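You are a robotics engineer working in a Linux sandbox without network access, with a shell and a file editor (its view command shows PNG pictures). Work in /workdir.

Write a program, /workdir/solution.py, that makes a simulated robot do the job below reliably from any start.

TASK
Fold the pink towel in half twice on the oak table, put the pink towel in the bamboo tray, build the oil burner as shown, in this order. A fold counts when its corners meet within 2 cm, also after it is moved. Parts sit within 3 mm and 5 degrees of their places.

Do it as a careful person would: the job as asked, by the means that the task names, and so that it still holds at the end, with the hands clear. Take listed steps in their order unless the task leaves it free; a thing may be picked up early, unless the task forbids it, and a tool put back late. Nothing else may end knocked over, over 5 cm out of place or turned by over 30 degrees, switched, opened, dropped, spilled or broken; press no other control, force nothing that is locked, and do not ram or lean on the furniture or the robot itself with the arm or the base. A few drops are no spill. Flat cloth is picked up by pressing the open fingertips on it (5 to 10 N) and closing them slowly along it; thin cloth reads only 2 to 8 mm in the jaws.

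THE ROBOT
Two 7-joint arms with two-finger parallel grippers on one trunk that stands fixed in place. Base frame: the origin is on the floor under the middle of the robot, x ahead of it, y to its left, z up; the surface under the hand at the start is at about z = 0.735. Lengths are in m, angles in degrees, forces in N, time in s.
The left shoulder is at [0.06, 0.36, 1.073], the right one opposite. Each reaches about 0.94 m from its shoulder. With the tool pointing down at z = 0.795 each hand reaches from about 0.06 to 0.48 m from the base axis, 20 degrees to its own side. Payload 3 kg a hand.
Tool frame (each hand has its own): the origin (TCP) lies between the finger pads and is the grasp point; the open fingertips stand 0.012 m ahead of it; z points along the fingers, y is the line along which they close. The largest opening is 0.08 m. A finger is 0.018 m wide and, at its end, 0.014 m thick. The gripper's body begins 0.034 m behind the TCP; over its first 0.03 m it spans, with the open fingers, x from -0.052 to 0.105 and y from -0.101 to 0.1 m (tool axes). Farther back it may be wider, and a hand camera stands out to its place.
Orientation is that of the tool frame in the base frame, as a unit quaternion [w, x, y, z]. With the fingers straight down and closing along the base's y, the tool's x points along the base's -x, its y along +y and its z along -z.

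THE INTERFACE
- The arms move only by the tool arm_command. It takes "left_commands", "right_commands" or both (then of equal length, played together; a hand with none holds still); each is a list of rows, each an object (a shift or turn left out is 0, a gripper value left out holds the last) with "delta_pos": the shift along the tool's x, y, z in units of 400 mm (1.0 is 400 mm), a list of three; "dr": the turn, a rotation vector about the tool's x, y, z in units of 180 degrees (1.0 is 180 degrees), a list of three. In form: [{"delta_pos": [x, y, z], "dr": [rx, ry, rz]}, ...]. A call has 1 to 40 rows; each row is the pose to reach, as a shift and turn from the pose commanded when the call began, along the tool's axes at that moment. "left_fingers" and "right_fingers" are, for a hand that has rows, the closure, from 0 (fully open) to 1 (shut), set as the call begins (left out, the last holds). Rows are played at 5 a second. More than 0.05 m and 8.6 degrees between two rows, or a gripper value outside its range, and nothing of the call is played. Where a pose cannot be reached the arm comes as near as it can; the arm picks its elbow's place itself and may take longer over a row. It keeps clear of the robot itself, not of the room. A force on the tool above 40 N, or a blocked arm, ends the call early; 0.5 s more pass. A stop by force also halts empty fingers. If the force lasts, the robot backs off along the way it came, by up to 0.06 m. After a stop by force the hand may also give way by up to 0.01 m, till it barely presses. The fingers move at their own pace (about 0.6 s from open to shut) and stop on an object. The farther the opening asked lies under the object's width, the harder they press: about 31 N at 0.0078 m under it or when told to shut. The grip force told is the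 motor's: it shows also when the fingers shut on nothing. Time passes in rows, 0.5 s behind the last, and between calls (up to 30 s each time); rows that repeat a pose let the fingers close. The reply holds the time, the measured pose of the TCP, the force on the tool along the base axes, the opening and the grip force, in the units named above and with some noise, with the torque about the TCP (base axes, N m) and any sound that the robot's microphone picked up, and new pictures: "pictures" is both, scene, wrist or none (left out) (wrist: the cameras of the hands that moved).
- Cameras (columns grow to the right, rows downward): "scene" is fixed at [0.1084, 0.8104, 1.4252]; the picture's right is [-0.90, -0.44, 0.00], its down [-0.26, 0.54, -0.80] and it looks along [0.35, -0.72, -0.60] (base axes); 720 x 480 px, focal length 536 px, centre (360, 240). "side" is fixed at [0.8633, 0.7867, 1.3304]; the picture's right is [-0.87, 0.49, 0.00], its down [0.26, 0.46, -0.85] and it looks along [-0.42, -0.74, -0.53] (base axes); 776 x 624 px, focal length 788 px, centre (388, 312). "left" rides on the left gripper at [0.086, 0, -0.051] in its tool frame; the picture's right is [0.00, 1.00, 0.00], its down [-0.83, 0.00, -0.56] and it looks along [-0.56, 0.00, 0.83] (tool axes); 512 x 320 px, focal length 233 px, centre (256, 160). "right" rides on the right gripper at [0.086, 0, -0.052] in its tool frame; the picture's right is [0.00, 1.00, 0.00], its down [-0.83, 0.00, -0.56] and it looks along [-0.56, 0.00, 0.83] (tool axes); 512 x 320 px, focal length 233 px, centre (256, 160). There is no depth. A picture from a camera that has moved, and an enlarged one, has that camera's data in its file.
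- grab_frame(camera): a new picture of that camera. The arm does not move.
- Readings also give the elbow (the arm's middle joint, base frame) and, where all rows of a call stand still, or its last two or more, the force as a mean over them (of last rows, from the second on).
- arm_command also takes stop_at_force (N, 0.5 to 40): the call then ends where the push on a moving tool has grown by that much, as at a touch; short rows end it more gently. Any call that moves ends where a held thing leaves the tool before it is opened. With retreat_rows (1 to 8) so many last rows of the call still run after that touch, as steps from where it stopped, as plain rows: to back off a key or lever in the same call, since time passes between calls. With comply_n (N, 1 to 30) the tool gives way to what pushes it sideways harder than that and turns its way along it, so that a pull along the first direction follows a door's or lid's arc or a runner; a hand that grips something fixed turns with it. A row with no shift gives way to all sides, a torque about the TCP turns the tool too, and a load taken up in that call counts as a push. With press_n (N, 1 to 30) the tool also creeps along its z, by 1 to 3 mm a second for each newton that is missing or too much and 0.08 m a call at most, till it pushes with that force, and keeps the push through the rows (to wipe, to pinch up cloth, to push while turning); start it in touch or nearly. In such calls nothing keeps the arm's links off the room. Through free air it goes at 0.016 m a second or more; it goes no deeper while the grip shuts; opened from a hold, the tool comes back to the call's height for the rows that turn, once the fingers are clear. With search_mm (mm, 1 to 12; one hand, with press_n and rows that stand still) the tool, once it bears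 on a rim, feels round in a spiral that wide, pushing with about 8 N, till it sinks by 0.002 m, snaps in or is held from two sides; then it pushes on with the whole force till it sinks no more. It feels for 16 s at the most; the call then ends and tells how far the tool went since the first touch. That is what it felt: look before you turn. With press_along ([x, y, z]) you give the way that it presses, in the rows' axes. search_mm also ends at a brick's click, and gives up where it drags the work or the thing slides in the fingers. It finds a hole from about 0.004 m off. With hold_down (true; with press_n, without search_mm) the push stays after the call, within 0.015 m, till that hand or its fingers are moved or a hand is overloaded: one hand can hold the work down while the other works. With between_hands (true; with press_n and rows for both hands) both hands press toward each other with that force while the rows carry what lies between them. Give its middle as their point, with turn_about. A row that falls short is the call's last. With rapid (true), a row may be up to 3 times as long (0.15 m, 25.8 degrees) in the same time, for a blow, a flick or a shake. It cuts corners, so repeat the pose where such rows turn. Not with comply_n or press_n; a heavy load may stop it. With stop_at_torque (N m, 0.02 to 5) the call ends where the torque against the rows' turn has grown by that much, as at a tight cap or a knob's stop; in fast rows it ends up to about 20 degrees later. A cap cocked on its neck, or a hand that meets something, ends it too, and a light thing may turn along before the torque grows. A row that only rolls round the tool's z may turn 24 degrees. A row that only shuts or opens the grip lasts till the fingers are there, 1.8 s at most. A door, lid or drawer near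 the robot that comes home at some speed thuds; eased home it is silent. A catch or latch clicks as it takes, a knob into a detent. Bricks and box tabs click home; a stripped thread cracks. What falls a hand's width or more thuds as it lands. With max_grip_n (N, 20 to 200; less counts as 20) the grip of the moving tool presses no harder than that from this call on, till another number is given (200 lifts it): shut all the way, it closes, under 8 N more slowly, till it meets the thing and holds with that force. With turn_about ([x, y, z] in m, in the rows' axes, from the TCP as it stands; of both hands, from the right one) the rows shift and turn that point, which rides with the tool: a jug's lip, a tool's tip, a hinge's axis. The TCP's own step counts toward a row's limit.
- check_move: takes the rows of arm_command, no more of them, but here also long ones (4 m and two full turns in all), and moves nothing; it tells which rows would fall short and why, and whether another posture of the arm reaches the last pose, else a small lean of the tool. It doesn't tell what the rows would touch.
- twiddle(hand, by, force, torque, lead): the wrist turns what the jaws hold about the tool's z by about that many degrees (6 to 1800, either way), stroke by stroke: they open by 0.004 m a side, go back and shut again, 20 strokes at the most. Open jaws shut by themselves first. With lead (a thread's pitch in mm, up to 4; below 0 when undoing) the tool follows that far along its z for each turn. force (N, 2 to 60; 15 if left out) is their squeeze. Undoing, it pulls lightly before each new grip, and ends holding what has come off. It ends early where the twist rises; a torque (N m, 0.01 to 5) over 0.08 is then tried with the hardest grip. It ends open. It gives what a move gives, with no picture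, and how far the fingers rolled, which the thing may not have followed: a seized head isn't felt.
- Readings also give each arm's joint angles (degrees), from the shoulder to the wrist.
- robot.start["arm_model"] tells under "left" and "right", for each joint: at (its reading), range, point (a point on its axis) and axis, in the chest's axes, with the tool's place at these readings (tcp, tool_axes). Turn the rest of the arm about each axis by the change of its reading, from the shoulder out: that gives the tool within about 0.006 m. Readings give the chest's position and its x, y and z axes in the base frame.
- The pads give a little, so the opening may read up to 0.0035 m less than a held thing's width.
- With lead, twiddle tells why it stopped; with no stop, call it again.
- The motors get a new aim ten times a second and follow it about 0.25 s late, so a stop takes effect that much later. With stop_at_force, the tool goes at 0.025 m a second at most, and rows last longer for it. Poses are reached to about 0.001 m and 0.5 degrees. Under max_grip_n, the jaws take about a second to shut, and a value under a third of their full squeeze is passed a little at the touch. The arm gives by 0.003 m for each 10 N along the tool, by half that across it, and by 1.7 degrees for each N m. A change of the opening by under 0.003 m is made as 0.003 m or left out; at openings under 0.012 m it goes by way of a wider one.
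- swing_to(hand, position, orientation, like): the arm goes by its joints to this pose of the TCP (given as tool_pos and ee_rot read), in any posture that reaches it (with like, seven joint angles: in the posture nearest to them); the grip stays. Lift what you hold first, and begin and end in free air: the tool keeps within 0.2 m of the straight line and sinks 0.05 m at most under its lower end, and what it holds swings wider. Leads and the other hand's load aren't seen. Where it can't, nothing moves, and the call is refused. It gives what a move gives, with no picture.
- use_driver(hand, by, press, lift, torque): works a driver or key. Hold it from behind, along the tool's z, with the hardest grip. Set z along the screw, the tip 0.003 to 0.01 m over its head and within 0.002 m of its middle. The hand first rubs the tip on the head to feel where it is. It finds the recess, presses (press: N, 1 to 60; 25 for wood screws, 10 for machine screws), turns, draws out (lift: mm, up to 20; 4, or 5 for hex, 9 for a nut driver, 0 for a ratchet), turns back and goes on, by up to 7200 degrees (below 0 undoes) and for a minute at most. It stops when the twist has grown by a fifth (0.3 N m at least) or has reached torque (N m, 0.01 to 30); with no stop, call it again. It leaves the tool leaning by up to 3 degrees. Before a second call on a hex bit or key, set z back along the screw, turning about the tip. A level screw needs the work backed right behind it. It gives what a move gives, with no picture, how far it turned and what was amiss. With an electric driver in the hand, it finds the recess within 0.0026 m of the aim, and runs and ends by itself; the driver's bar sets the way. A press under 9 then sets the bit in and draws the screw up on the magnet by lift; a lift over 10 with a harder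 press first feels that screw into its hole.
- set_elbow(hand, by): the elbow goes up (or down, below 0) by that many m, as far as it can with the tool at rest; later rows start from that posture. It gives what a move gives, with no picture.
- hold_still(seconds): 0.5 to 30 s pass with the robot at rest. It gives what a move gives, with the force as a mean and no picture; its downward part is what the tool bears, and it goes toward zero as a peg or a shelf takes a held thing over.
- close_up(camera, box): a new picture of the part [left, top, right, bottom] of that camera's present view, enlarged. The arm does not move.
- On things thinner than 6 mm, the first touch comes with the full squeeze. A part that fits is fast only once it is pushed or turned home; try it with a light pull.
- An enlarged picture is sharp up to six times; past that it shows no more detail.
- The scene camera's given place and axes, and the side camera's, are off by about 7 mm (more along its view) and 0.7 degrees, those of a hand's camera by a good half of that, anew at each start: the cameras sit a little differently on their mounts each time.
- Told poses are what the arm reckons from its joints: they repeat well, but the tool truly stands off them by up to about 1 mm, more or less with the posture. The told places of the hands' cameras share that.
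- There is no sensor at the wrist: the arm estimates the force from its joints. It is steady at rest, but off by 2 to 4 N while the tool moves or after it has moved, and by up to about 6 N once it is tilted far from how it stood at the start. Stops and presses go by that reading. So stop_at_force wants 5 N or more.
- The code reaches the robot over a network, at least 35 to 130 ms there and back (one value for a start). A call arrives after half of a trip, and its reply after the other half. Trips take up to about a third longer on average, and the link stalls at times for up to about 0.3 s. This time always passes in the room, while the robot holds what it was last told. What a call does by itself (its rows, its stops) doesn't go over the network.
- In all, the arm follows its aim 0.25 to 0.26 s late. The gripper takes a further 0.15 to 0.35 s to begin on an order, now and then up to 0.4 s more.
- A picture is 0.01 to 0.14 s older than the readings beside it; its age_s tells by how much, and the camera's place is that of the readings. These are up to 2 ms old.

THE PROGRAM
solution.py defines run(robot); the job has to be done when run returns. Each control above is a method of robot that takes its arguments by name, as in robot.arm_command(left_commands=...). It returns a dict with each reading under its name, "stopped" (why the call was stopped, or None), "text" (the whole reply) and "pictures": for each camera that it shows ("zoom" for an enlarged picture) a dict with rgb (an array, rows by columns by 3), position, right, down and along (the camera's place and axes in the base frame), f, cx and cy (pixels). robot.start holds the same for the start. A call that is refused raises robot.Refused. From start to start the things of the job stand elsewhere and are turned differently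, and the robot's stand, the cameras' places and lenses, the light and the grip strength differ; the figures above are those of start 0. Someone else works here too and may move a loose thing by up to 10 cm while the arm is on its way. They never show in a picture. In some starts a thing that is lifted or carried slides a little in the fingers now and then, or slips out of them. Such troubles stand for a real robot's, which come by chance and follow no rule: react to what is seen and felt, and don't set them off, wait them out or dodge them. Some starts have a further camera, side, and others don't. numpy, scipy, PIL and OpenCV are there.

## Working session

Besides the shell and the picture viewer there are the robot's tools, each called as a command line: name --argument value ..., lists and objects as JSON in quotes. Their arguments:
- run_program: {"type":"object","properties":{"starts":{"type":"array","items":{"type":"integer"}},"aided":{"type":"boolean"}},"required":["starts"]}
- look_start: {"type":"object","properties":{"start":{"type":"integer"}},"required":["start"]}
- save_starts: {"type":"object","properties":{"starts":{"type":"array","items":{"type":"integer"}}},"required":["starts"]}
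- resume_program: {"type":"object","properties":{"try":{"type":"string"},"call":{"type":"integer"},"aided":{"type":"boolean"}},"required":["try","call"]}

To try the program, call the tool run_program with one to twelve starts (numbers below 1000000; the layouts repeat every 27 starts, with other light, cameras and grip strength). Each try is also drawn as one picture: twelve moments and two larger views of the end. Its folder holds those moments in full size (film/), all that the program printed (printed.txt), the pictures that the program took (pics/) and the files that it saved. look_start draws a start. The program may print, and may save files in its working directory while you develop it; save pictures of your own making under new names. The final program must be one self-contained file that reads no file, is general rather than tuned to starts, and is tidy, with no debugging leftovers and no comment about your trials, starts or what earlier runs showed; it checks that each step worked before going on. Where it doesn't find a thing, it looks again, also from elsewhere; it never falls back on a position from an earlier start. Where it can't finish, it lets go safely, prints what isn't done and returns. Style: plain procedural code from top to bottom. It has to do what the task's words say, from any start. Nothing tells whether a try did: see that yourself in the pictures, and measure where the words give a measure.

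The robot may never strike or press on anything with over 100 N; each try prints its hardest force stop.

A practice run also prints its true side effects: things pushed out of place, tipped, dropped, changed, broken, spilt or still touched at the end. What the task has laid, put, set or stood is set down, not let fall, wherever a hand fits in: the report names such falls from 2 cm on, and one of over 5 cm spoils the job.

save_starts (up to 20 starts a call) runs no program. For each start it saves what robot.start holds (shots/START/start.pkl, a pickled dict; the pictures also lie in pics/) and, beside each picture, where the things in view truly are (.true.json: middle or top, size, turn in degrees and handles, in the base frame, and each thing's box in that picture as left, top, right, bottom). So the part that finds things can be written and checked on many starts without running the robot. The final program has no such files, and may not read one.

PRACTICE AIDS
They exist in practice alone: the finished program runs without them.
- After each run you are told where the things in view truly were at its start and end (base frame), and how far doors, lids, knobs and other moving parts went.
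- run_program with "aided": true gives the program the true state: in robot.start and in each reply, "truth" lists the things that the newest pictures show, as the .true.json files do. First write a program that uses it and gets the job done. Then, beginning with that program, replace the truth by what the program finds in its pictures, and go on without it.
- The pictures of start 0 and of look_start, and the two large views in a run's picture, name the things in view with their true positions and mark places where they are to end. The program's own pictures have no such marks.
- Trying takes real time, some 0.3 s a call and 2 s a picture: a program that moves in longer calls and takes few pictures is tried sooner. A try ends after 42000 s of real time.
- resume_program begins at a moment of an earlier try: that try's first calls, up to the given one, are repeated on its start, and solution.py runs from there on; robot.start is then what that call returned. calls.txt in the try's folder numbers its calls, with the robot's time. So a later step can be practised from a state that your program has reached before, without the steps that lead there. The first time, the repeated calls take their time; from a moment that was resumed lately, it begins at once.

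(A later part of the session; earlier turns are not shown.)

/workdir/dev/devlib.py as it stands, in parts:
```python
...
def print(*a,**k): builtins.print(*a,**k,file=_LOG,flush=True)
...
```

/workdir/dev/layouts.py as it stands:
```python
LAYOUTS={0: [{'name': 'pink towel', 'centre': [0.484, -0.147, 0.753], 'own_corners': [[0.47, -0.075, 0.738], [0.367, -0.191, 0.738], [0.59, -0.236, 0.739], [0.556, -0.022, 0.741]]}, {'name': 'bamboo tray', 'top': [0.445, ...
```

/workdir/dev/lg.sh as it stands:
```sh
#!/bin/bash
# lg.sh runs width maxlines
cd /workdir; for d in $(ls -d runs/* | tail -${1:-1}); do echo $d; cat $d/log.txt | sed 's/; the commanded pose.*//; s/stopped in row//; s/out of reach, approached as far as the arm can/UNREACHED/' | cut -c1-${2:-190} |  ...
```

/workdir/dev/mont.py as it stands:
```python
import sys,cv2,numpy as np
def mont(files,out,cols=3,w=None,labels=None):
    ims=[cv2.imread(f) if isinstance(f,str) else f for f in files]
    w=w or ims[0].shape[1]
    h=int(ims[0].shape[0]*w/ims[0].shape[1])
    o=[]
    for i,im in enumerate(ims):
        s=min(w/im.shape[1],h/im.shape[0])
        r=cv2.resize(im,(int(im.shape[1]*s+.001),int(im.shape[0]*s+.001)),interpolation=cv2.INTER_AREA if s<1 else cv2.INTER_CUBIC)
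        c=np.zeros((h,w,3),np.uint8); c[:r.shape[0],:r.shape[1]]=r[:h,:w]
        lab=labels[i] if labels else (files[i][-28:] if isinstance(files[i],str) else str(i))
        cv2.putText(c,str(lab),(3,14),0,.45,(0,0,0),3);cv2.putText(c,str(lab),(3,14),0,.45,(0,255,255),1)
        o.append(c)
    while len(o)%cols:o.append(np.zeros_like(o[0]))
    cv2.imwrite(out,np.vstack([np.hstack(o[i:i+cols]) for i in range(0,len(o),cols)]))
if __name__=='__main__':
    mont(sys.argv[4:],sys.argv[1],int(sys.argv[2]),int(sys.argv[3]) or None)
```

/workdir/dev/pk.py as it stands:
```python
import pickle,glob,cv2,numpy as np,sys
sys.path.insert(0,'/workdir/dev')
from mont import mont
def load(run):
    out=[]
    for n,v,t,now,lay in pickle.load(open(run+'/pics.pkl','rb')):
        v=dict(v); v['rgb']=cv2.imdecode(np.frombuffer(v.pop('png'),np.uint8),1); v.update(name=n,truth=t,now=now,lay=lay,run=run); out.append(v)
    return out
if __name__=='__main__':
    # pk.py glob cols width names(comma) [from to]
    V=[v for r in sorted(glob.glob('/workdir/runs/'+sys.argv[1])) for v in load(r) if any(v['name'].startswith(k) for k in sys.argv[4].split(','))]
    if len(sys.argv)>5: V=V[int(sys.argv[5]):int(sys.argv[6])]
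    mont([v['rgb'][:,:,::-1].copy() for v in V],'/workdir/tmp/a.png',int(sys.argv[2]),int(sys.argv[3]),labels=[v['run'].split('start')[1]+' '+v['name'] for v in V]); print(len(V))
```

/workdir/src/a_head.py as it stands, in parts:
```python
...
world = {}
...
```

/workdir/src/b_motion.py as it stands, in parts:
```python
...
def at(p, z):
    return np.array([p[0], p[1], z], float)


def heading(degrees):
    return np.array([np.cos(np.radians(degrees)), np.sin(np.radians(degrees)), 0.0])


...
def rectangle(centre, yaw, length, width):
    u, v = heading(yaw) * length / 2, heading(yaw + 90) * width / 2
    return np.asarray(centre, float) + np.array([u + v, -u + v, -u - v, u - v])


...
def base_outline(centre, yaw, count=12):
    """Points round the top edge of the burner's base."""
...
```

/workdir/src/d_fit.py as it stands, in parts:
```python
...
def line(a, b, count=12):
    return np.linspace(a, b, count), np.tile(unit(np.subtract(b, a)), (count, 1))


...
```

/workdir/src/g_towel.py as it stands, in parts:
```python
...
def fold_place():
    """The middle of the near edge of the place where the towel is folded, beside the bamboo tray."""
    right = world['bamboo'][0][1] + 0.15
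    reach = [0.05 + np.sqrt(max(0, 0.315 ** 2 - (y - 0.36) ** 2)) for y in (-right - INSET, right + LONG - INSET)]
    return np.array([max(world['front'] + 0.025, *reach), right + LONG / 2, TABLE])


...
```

```bash
cd /workdir && dev/lg.sh 2 200 80; python3 - <<'E'
import sys; sys.path.insert(0,'dev')
from layouts import LAYOUTS
import numpy as np
for n,L in LAYOUTS.items():
    b=[t for t in L if t['name']=='bamboo tray'][0]; b=np.array(b.get('top') or b['centre'])
    o=f"{n:2d} front {b[0]-.2:.3f} mid {b[1]+.345:+.3f} "
    for t in L:
        c=np.array(t.get('centre') or t.get('top'))
        o+=f"| {t['name'].split()[-1][:4]} {int((c[0]-b[0]+.2)*1000)},{int((c[1]-b[1]-.345)*1000)}"+(f"@{t['yaw']:.0f}" if t['name'] in('parts tray','burner base','oil burner leaflet') or 'tray' in t['name'] and 'bamboo' not in t['name'] else '')+' ' if t['name']!='bamboo tray' else ''
    print(o)
E
```

```text
runs/026_start2
survey [0.74 0.96 0.88] layout 2 table 1,-2 bamboo 1,-1 leaflet 2,-0
@18 parts [0.98 0.98 0.54 0.87 0.85 0.81 0.6 ]
@21 tealight l yaws 70,-50 pitch 20 dz -0.4 @33 bottle l yaws -40,-40 pitch -0 dz 0.0 @47 t=83.3 spread: open 0.34 180,83 57,-12 263,-96 270,124
  hem 2.28 239,-128 273,122 len 253 q 0.68 0.80 flat False hands 2
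  l shift -2,3 (0.7) @56 bite gap 4.1 z 750
  r shift -1,8 (0.9) @65 bite gap 8.9 z 751
  @68 taut 309 gaps 4.1,8.1
@76 t=144.0 spread: open 0.87 4,181 71,-164 291,-184 289,178
  hem 3.26 306,-198 293,178 len 376 q 0.44 0.74 flat False hands 1
@83 t=154.8 spread: open 0.87 3,181 71,-164 291,-183 289,179
  hem 3.48 307,-197 292,178 len 376 q 0.44 0.97 flat False hands 1
@90 t=165.9 spread: open 0.86 3,180 71,-164 291,-183 289,179
  hem 3.47 307,-198 292,179 len 377 q 0.42 0.95 flat False hands 1
@97 t=176.5 spread: open 0.86 3,180 71,-164 291,-183 290,179
  hem 3.48 307,-198 293,178 len 376 q 0.47 0.92 flat False hands 1
@104 t=187.3 spread: open 0.86 3,180 71,-164 291,-183 290,179
  hem 3.22 303,-191 295,179 len 371 q 0.41 0.73 flat False hands 1
@111 t=197.9 spread: open 0.86 3,180 71,-164 291,-184 290,179
  hem 3.37 300,-193 292,179 len 372 q 0.33 0.95 flat False hands 1
@118 t=208.4 spread: open 0.86 3,180 71,-164 291,-184 290,179
  hem 3.51 302,-192 292,178 len 370 q 0.42 1.00 flat False hands 1
@125 t=219.0 spread: open 0.86 3,180 71,-164 291,-183 290,179
  hem 3.59 309,-198 292,177 len 375 q 0.48 1.00 flat False hands 1
@132 t=229.7 spread: open 0.86 3,180 71,-164 291,-183 290,179
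  hem 3.49 306,-198 291,178 len 376 q 0.42 0.97 flat False hands 1
Not done: the towel could not be spread and folded
END t 242.0 calls 138
runs/026_start8
survey [0.87 0.94 0.89] layout 8 table 1,2 bamboo 1,1 leaflet 2,-0
@18 parts [0.97 0.99 0.75 0.78 0.93 0.67 0.67]
@21 bottle l yaws -50,0 pitch 20 dz 0.6 @33 dish l yaws -40,-40 pitch 10 dz 0.2 @47 t=83.4 spread: open 0.33 169,94 102,-47 331,-37 212,160
  hem 1.81 317,-78 214,159 len 258 q 0.55 0.70 flat False hands 2
  l shift 0,-0 (1.0) @56 bite gap 0.0 z 753
  l shift 1,4 (0.8) @65 bite gap 3.1 z 751
  r shift -1,6 (1.4) @74 bite gap 7.9 z 752
  @77 taut 311 gaps 2.6,4.6
@85 t=162.9 spread: open 0.89 -8,154 24,-216 293,-134 288,169
  hem 3.76 -5,153 24,-218 len 373 q 1.00 0.84 flat True hands 2
  l shift -2,0 (0.8) @95 edge gap 6.4 z 750
  r shift -1,-1 (0.7) @104 edge gap 5.4 z 750
  @106 taut 367 gaps 5.8,5.3
  half ['13,185 err -2,-0', '9,-209 err -2,1']
@117 STRIP top-bottom L 6,-9,20 R -4,2,6
  box 409,152 fill 0.96
  r shift 1,2 (0.3) @126 edge gap 6.8 z 753
@132 PACKET spread 12 : -5,0,6 1,-6,11 2,6,24 | centre-tray -87,222
  box 214,159 fill 0.90
  r shift -2,1 (0.8)   [@136 stops so far: 1, the hardest at 40 N  8 (right hand): the force on the tool passed its limit at 40 N]
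  [@137 stops so far: 2, the hardest at 40 N  2 (right hand): the force on the tool passed its limit at 40 N]
  [@138 stops so far: 2, the hardest at 40 N]
  [@139 stops so far: 2, the hardest at 40 N]
  [@140 stops so far: 2, the hardest at 40 N]
  [@141 stops so far: 2, the hardest at 40 N]
@141 bite gap 6.5 z 760
  [@142 stops so far: 2, the hardest at 40 N]
  [@143 stops so far: 2, the hardest at 40 N]
  [@144 stops so far: 2, the hardest at 40 N]
  [@145 stops so far: 2, the hardest at 40 N]
  [@146 stops so far: 2, the hardest at 40 N]
@147 TRAY spread 303 : 21,-51,2 -1,-4,6 242,-183,14 | centre-tray -27,117
  [@148 stops so far: 2, the hardest at 40 N]
@149 TRAY spread 303 : 21,-51,2 -1,-4,6 242,-183,14 | centre-tray -27,117
  [@150 stops so far: 2, the hardest at 40 N]
@151 TRAY spread 303 : 21,-51,2 -1,-4,6 242,-183,14 | centre-tray -27,117
  box 311,196 fill 0.57
  [@152 stops so far: 2, the hardest at 40 N]
  [@153 stops so far: 2, the hardest at 40 N]
  [@155 stops so far: 2, the hardest at 40 N]
  [@157 stops so far: 2, the hardest at 40 N]
  [@159 stops so far: 2, the hardest at 40 N]
@160 parts [0.97 0.99 0.74 0.84 0.93 0.67 0.64]
  [@161 stops so far: 2, the hardest at 40 N]
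[base 0.89 0.8]@162 tealight l yaws -110,-20 pitch -0   [@163 stops so far: 2, the hardest at 40 N]
  [@165 stops so far: 2, the hardest at 40 N]
  [@168 stops so far: 2, the hardest at 40 N]
  [@169 stops so far: 2, the hardest at 40 N]
[base 0.72 0.1]  [@171 stops so far: 2, the hardest at 40 N]
dz 0.4   [@173 stops so far: 2, the hardest at 40 N]
  [@174 stops so far: 2, the hardest at 40 N]
  [@175 stops so far: 2, the hardest at 40 N]
[base 0.89 1.1]  tealight seat off 0.3 q 0.92 true: tilt 0 foot 0.747 r 1
@176 chimney l yaws -40,-40 pitch -0   [@177 stops so far: 2, the hardest at 40 N]
  [@179 stops so far: 2, the hardest at 40 N]
  [@182 stops so far: 2, the hardest at 40 N]
  [@183 stops so far: 2, the hardest at 40 N]
[base 0.68 0.7]  [@185 stops so far: 2, the hardest at 40 N]
dz 0.2   [@187 stops so far: 2, the hardest at 40 N]
  [@188 stops so far: 2, the hardest at 40 N]
  [@189 stops so far: 2, the hardest at 40 N]
[base 0.71 0.8]  chimney seat off 0.2 q 0.36 true: tilt 0 foot 0.747 r 0
@190 dish l yaws -50,-40 pitch 10   [@191 stops so far: 2, the hardest at 40 N]
  [@193 stops so far: 2, the hardest at 40 N]
  [@196 stops so far: 2, the hardest at 40 N]
  [@197 stops so far: 2, the hardest at 40 N]
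[base 0.62 0.9]  [@199 stops so far: 2, the hardest at 40 N]
dz 1.3   [@201 stops so far: 2, the hardest at 40 N]
  [@202 stops so far: 2, the hardest at 40 N]
  [@203 stops so far: 2, the hardest at 40 N]
[base 0.66 0.7]  dish seat off 0.2 q 0.58 true: tilt 0 foot 0.808 r 0
@204 bottle l yaws -40,-70 pitch 10   [@205 stops so far: 2, the hardest at 40 N]
  [@207 stops so far: 2, the hardest at 40 N]
  [@210 stops so far: 2, the hardest at 40 N]
  [@211 stops so far: 2, the hardest at 40 N]
[base 0.33 0.5]  [@213 stops so far: 2, the hardest at 40 N]
dz -1.1   [@215 stops so far: 2, the hardest at 40 N]
  [@216 stops so far: 2, the hardest at 40 N]
  [@217 stops so far: 2, the hardest at 40 N]
[base 0.53 1.3]  bottle seat off 2.4 q 0.61 true: tilt 0 foot 0.747 r 61
 0 front 0.245 mid -0.090 | towe 239,-56 | base 369,328@-92 | teal 145,491 | chim 112,62 | dish 67,354 | bott 298,377 | bott 197,569 | leaf 547,-81@-92 | tray 291,340@-92 
 1 front 0.245 mid +0.010 | towe 291,-5 | base 268,334@-90 | teal 400,389 | chim 121,410 | dish 160,145 | bott 167,282 | bott 88,196 | tray 190,345@-90 | leaf 540,51@-81 
 2 front 0.345 mid -0.090 | towe 205,16 | base 267,334@-90 | teal 144,184 | chim 402,313 | dish 136,385 | bott 86,500 | bott 117,124 | tray 190,345@-90 | leaf 478,47@-93 
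 3 front 0.445 mid -0.040 | towe 219,-12 | base 329,289@-126 | teal 175,476 | chim 186,288 | dish 116,173 | bott 263,525 | bott 79,561 | tray 262,287@-99 
 4 front 0.445 mid -0.090 | towe 212,-32 | base 301,264@-109 | teal 28,406 | chim 228,358 | dish 259,431 | bott 30,483 | bott 26,100 | tray 231,299@-109 | leaf 538,-8@-86 
 5 front 0.345 mid -0.090 | towe 230,8 | base 318,225@-102 | teal 32,258 | chim 79,540 | dish 298,486 | bott 242,234 | bott 114,424 | tray 243,251@-102 | leaf 542,97@-91 
 6 front 0.345 mid -0.090 | towe 249,-34 | base 323,298@-69 | teal 99,564 | chim 214,525 | dish 26,381 | bott 235,190 | bott 42,207 | tray 245,279@-69 | leaf 548,-7@-97 
 7 front 0.245 mid +0.010 | towe 316,-39 | base 268,334@-90 | teal 203,533 | chim 85,58 | dish 84,392 | bott 96,528 | bott 16,352 | tray 190,345@-90 | leaf 533,132@-87 
 8 front 0.295 mid -0.040 | towe 236,29 | base 267,334@-90 | teal 188,268 | chim 96,375 | dish 101,149 | bott 386,297 | bott 35,298 | tray 190,345@-90 | leaf 552,-34@-93 
 9 front 0.295 mid -0.090 | towe 256,18 | base 344,248@-91 | teal 182,193 | chim 245,315 | dish 111,488 | bott 81,211 | bott 175,296 | tray 266,260@-91 | leaf 548,-97@-93 
10 front 0.345 mid +0.010 | towe 208,-18 | base 236,367@-124 | teal 312,173 | chim 148,520 | dish 168,118 | bott 13,269 | bott 82,420 | tray 190,345@-90 | leaf 487,54@-97 
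11 front 0.295 mid -0.090 | towe 184,-8 | base 288,365@96 | teal 165,413 | chim 81,504 | dish 81,103 | bott 104,383 | bott 67,175 | tray 216,353@-91 | leaf 480,132@-90 
12 front 0.395 mid -0.040 | towe 250,-54 | base 295,245@-97 | teal 297,502 | chim 203,322 | dish 88,463 | bott 29,271 | bott 213,260 | tray 218,265@-97 | leaf 489,-118@-93 
13 front 0.445 mid -0.090 | towe 215,-54 | base 284,340@-87 | teal 82,146 | chim 269,522 | dish 21,290 | bott 107,388 | bott 32,370 | tray 206,347@-87 
14 front 0.295 mid +0.060 | towe 298,-2 | base 323,221@-89 | teal 204,211 | chim 222,283 | dish 43,134 | bott 70,255 | bott 91,512 | tray 245,228@-89 | leaf 544,55@-92 
15 front 0.395 mid -0.040 | towe 233,-56 | base 324,250@-115 | teal 255,282 | chim 83,542 | dish 115,83 | bott 43,363 | bott 277,550 | tray 258,292@-115 | leaf 550,-2@-88 
16 front 0.345 mid -0.090 | towe 245,-65 | base 368,379@-115 | teal 218,376 | chim 96,112 | dish 298,431 | bott 98,481 | bott 299,523 | tray 303,422@-115 | leaf 544,28@-94 
17 front 0.345 mid -0.090 | towe 195,3 | base 267,334@-90 | teal 174,213 | chim 102,398 | dish 110,539 | bott 160,321 | bott 54,134 | tray 190,345@-90 | leaf 508,-71@-98 
18 front 0.245 mid -0.040 | towe 246,14 | base 246,313@-91 | teal 105,264 | chim 373,347 | dish 160,385 | bott 115,545 | bott 222,527 | tray 167,324@-91 | leaf 542,8@-96 
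19 front 0.295 mid -0.040 | towe 225,-51 | base 325,351@-100 | teal 51,167 | chim 238,433 | dish 26,276 | bott 53,410 | bott 172,383 | leaf 528,52@-88 | tray 250,375@-100 
20 front 0.345 mid -0.090 | towe 290,-11 | base 319,382@-79 | teal 38,451 | chim 157,309 | dish 201,155 | bott 191,568 | bott 39,317 | tray 240,377@-79 | leaf 518,-63@-74 
21 front 0.295 mid -0.090 | towe 228,41 | base 267,334@-90 | teal 253,527 | chim 168,400 | dish 129,539 | bott 37,184 | bott 379,328 | tray 190,345@-90 | leaf 518,32@-75 
22 front 0.445 mid -0.090 | towe 230,-53 | base 284,283@-86 | teal 31,223 | chim 134,205 | dish 195,531 | bott 211,230 | bott 143,453 | tray 206,287@-86 
23 front 0.345 mid -0.090 | towe 292,-67 | base 267,334@-90 | teal 334,513 | chim 166,361 | dish 78,520 | bott 154,96 | bott 220,156 | tray 190,345@-90 | leaf 540,60@-82 
24 front 0.245 mid -0.090 | towe 326,-18 | base 268,334@-90 | teal 176,421 | chim 20,400 | dish 123,514 | bott 22,328 | bott 322,203 | tray 190,345@-90 | leaf 506,51@-83 
25 front 0.245 mid +0.010 | towe 295,-10 | base 371,334@-103 | teal 209,182 | chim 292,400 | dish 210,393 | bott 89,370 | bott 106,441 | tray 298,363@-103 | leaf 487,-115@-84 
26 front 0.395 mid -0.040 | towe 271,-2 | base 359,281@-100 | teal 57,351 | chim 272,362 | dish 202,182 | bott 169,552 | bott 192,357 | tray 284,304@-100 | leaf 481,-77@-92 
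```

View /workdir/runs/026_start8/film.png

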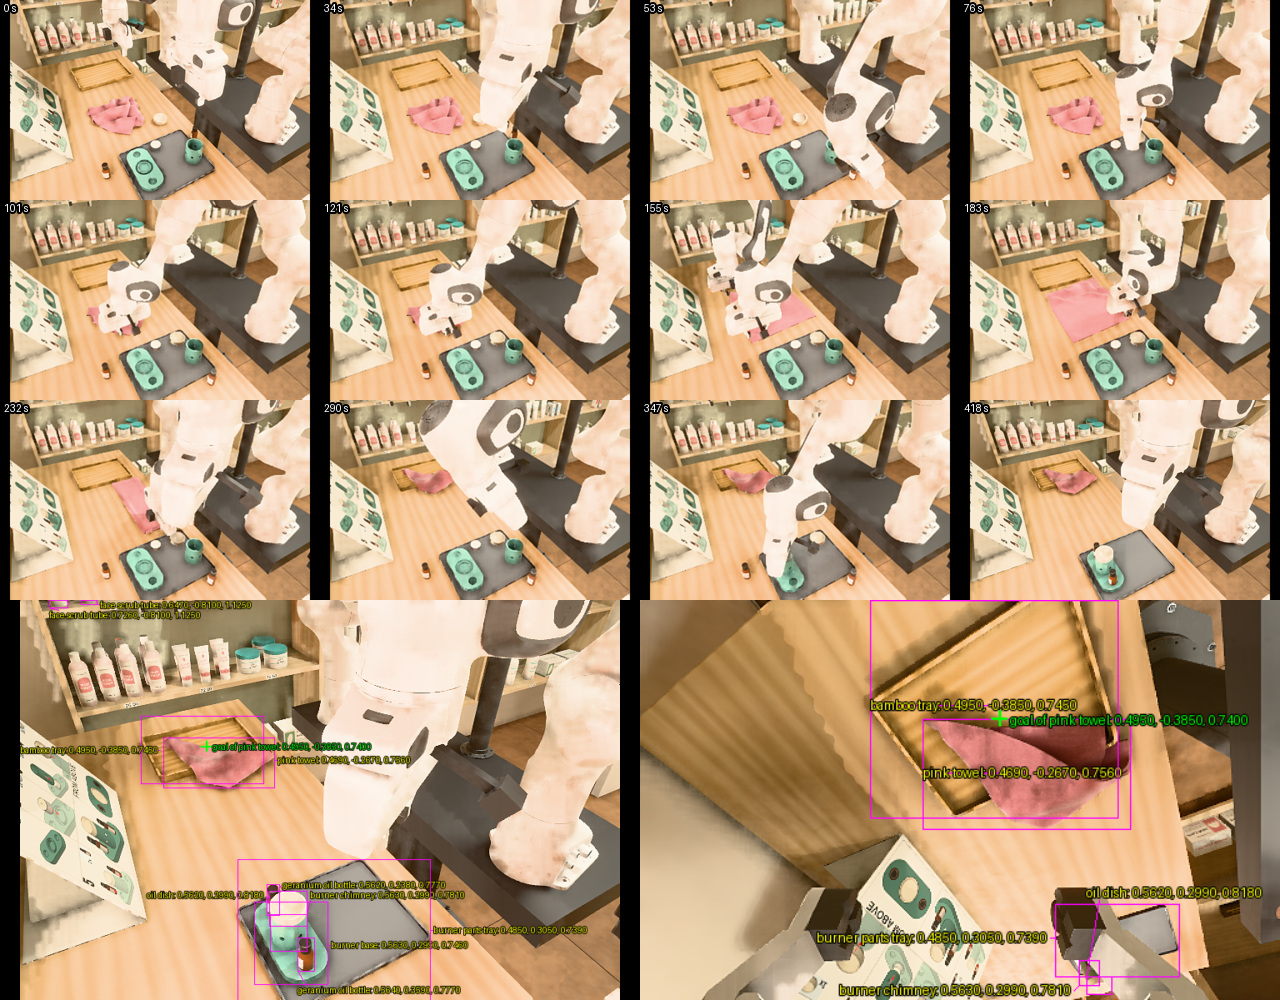

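```bash
cd /workdir && python3 - <<'E'
import sys; sys.path.insert(0,'dev')
from pk import load
import numpy as np
for v in load('runs/026_start8'):
    t=[x for x in v['truth'] or [] if x['name']=='pink towel']
    if t and v['name'] in('half','strip','top','packet','hover'):
        b=v['lay']['world']['bamboo'][0]
        print(v['name'],v['lay']['call'],[tuple(int(k) for k in (np.array(c)-[b[0]-.2,b[1],.735])*1000) for c in t[0]['own_corners']], np.round((v['tool'][0]-[b[0]-.2,b[1],.735])*1000))
E
cat > dev/tab.py <<'E'
import sys; sys.path.insert(0,'/workdir/dev')
from off import *
exec(open('/workdir/src/g_towel.py').read())
import matplotlib
E
python3 -c "import matplotlib; print(matplotlib.__version__)"; cat dev/room.py
```

```text
hover 50 [(201, 440, 3), (134, 299, 3), (363, 309, 4), (244, 506, 3)] [245. 486.  75.]
hover 60 [(198, 441, 3), (134, 299, 3), (363, 309, 4), (246, 511, 4)] [247. 492.  75.]
hover 68 [(198, 441, 3), (134, 299, 3), (363, 309, 4), (241, 511, 19)] [342. 288.  75.]
hover 88 [(24, 500, 4), (56, 130, 6), (325, 212, 3), (320, 515, 3)] [ 42. 480.  76.]
hover 97 [(55, 492, 16), (56, 126, 6), (325, 212, 3), (317, 517, 3)] [ 73. 149.  75.]
half 109 [(214, 538, 139), (212, 147, 130), (43, 136, 7), (47, 531, 3)] [214. 525. 140.]
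half 110 [(214, 538, 139), (211, 147, 130), (43, 136, 7), (47, 531, 3)] [214. 168. 141.]
strip 117 [(54, 522, 23), (36, 138, 12), (40, 136, 6), (48, 531, 3)] [162. 346. 222.]
hover 119 [(54, 522, 23), (36, 138, 12), (40, 136, 6), (48, 531, 3)] [119. 517.  76.]
top 128 [(51, 298, 186), (36, 139, 12), (40, 138, 6), (57, 323, 179)] [113. 315. 178.]
packet 132 [(40, 129, 14), (34, 135, 9), (39, 135, 3), (41, 141, 27)] [169. 226. 171.]
hover 134 [(40, 129, 14), (34, 135, 9), (39, 135, 3), (41, 141, 27)] [ 62. 150.  74.]
import sys; sys.path.insert(0,'dev')
from lay import *
from mont import mont
ims=[]
def rect(t):
    c=t.get('centre',t.get('top')); sz=t['size']; a=np.radians(t['yaw'])
    R=np.array([[np.cos(a),-np.sin(a)],[np.sin(a),np.cos(a)]])
    return np.array([np.array(c[:2])+R@[u*sz[0]/2,v*sz[1]/2] for u,v in[(1,1),(1,-1),(-1,-1),(-1,1)]])
def dense(P): return np.concatenate([np.linspace(P[i],P[(i+1)%4],100) for i in range(4)])
for s in range(27):
    T=things(s); g=lambda n:[t for t in T if t['name']==n]
    b=g('bamboo tray')[0]; b=np.array(b.get('top') or b['centre']); front=b[0]-.2; ty=b[1]+.345; yb=b[1]+.115
    pt=dense(rect(g('burner parts tray')[0])); lf=dense(rect(g('oil burner leaflet')[0])) if g('oil burner leaflet') else np.array([[9,9.]])
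    gap=lambda d:(pt[pt[:,0]<front+d][:,1].min()-yb) if (pt[:,0]<front+d).any() else 9
    tw=g('pink towel')[0]; oc=np.array(tw['own_corners'])
    print(s,'front %.3f ty %.2f yb %.3f'%(front,ty,yb),'gap',' '.join('%.3f'%gap(d) for d in(.05,.1,.17,.22,.4)),'leaf %.3f y %.2f'%(lf[:,0].min()-front,lf[lf[:,0].argmin(),1]-yb),'own',' '.join('%d,%d'%(1000*(p[0]-front),1000*(p[1]-yb)) for p in oc))
    im=np.full((330,520,3),255,np.uint8)
    P=lambda x,y:(int(360-(y-yb)*500),int(310-(x-front)*500))
    cv2.line(im,P(front,-1),P(front,1),(0,0,0),1)
    for t in T:
        n=t['name']
        if n=='pink towel':
            c=t['own_corners']
            for i in range(4):
                cv2.line(im,P(*c[i][:2]),P(*c[(i+1)%4][:2]),(180,100,255),1); cv2.putText(im,str(i),P(*c[i][:2]),0,.5,(0,0,255))
            continue
        if 'size' not in t or n=='oak table': continue
        c=t.get('centre',t.get('top')); sz=t['size']
        if abs(sz[0]-sz[1])<.002:
            col={'unlit tealight':(0,200,200),'burner chimney':(0,150,0),'oil dish':(200,0,0),'geranium oil bottle':(0,0,120)}.get(n,(0,0,0))
            cv2.circle(im,P(*c[:2]),int(sz[0]*250),col,-1)
        else: cv2.polylines(im,[np.array([P(*p) for p in rect(t)])],True,(0,0,0),1)
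    cv2.rectangle(im,P(front+.02,yb+.015),P(front+.166,yb+.409),(255,0,255),1)
    cv2.circle(im,P(front-.02,0),4,(0,0,0),-1)
    ims.append(im)
mont(ims[:16],'tmp/a.png',4,480,labels=list(range(16)))
mont(ims[16:],'tmp/b.png',4,480,labels=list(range(16,27)))Traceback (most recent call last):
  File "<string>", line 1, in <module>
    import matplotlib; print(matplotlib.__version__)
    ^^^^^^^^^^^^^^^^^
ModuleNotFoundError: No module named 'matplotlib'
```

```bash
cd /workdir && python3 dev/pk.py 026_start2 2 700 spread,hover 0 4; python3 - <<'E'
import sys; sys.path.insert(0,'dev')
from pk import load
for v in load('runs/026_start8'):
    if v['name']=='packet': print([x for x in v['truth'] if x['name'] in('pink towel','bamboo tray')])
E
```

```text
4
[{'name': 'pink towel', 'centre': [0.409, -0.162, 0.748], 'corners': [[0.337, -0.254, 0.749], [0.48, -0.254, 0.744], [0.489, -0.076, 0.754], [0.342, -0.058, 0.755]], 'top_z': 0.775, 'own_corners': [[0.337, -0.254, 0.749], [0.331, -0.248, 0.744], [0.336, -0.248, 0.738], [0.338, -0.242, 0.762]], 'lies_open': 0.26}, {'name': 'bamboo tray', 'top': [0.495, -0.385, 0.74], 'size': [0.214, 0.268], 'yaw': -90.0}, {'name': 'bamboo tray', 'centre': [0.495, -0.385, 0.745], 'size': [0.23, 0.284, 0.02], 'yaw': -90.0, 'tilt': 0, 'foot_top_z': [0.735, 0.755]}]
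```

View /workdir/tmp/a.png

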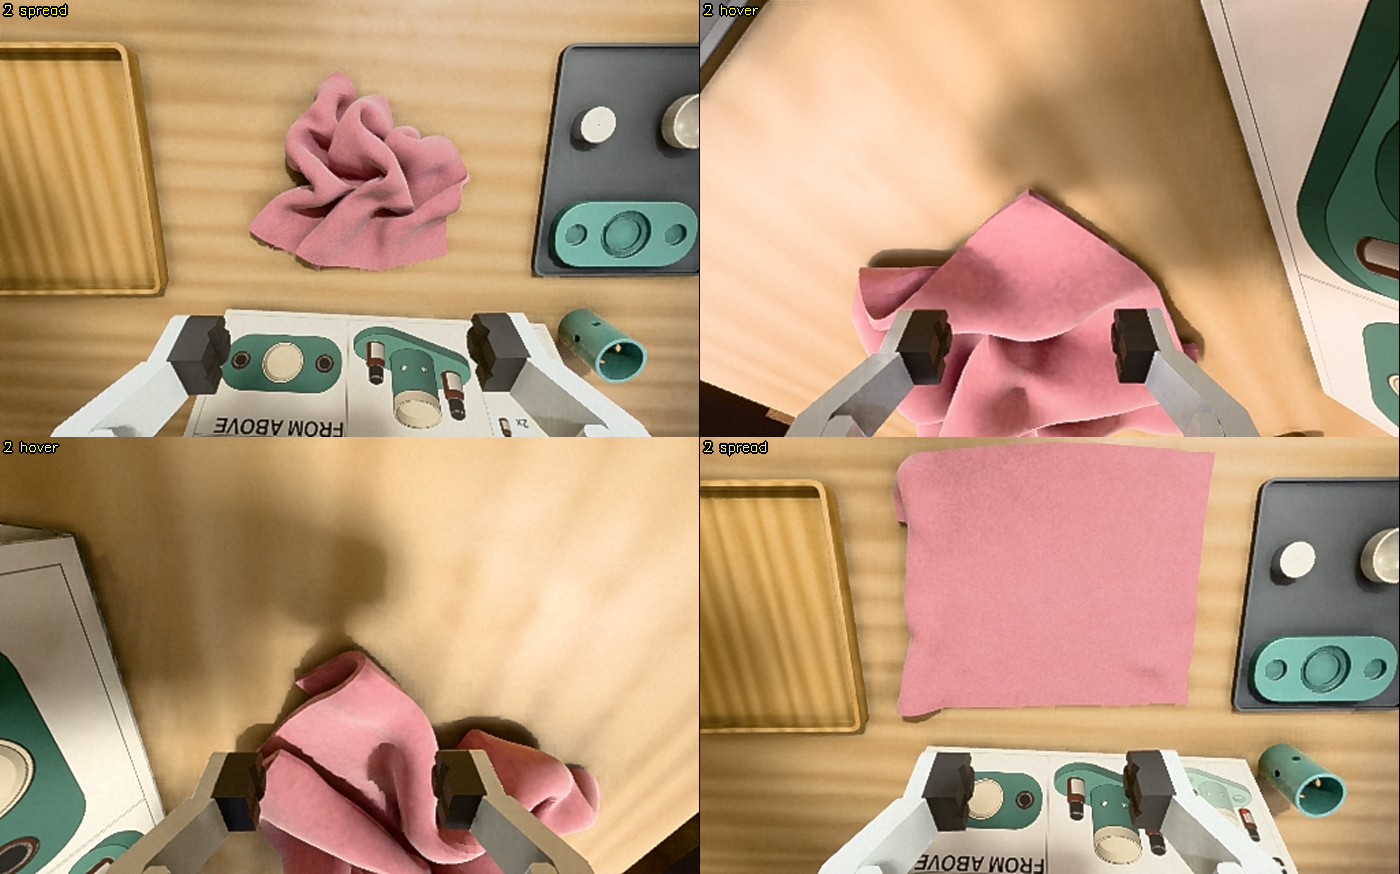

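```bash
cd /workdir && cat > dev/tab.py <<'E'
import sys; sys.path.insert(0,'/workdir/dev')
from off import *
exec(open('/workdir/src/g_towel.py').read())
ims=[]
for n,L in LAYOUTS.items():
    g=lambda name:[t for t in L if t['name']==name]
    b=g('bamboo tray')[0]; b=np.array(b.get('top') or b['centre'])
    world.update(bamboo=(at(b,.755),0),front=b[0]-.2,middle=b[1]+.345)
    t=g('burner parts tray')[0]; tray=(np.array(t['centre']),t['yaw']); B=g('burner base')[0]
    fp=fold_place()
    im=np.full((300,400,3),255,np.uint8)
    P=lambda p:(int(200-(p[1]-fp[1])*550),int(270-(p[0]-world['front'])*550))
    def poly(C,col): cv2.polylines(im,[np.array([P(p) for p in C])],True,col,1,cv2.LINE_AA)
    cv2.line(im,P((world['front'],-1)),P((world['front'],1)),(0,0,0),1)
    poly(rectangle(*tray,.27,.22),(0,0,0)); poly(rectangle(b,0,.284,.23),(0,140,200)); poly(base_outline(np.array(B['centre']),B['yaw']),(0,150,0))
    poly(rectangle(fp+(.075,0,0),0,.15,.394),(255,0,255)); poly(rectangle(fp+(.146,0,0),0,.292,.394),(255,180,255))
    for l in g('oil burner leaflet'):
        f=np.array(l['centre'])-.0965*heading(l['yaw']+90); poly([f+.21*heading(l['yaw']),f-.21*heading(l['yaw'])],(255,0,0))
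    ims.append(im)
mont(ims,'tmp/a.png',6,330,labels=list(range(27)))
E
python3 dev/tab.py
```

```text
(no output)
```

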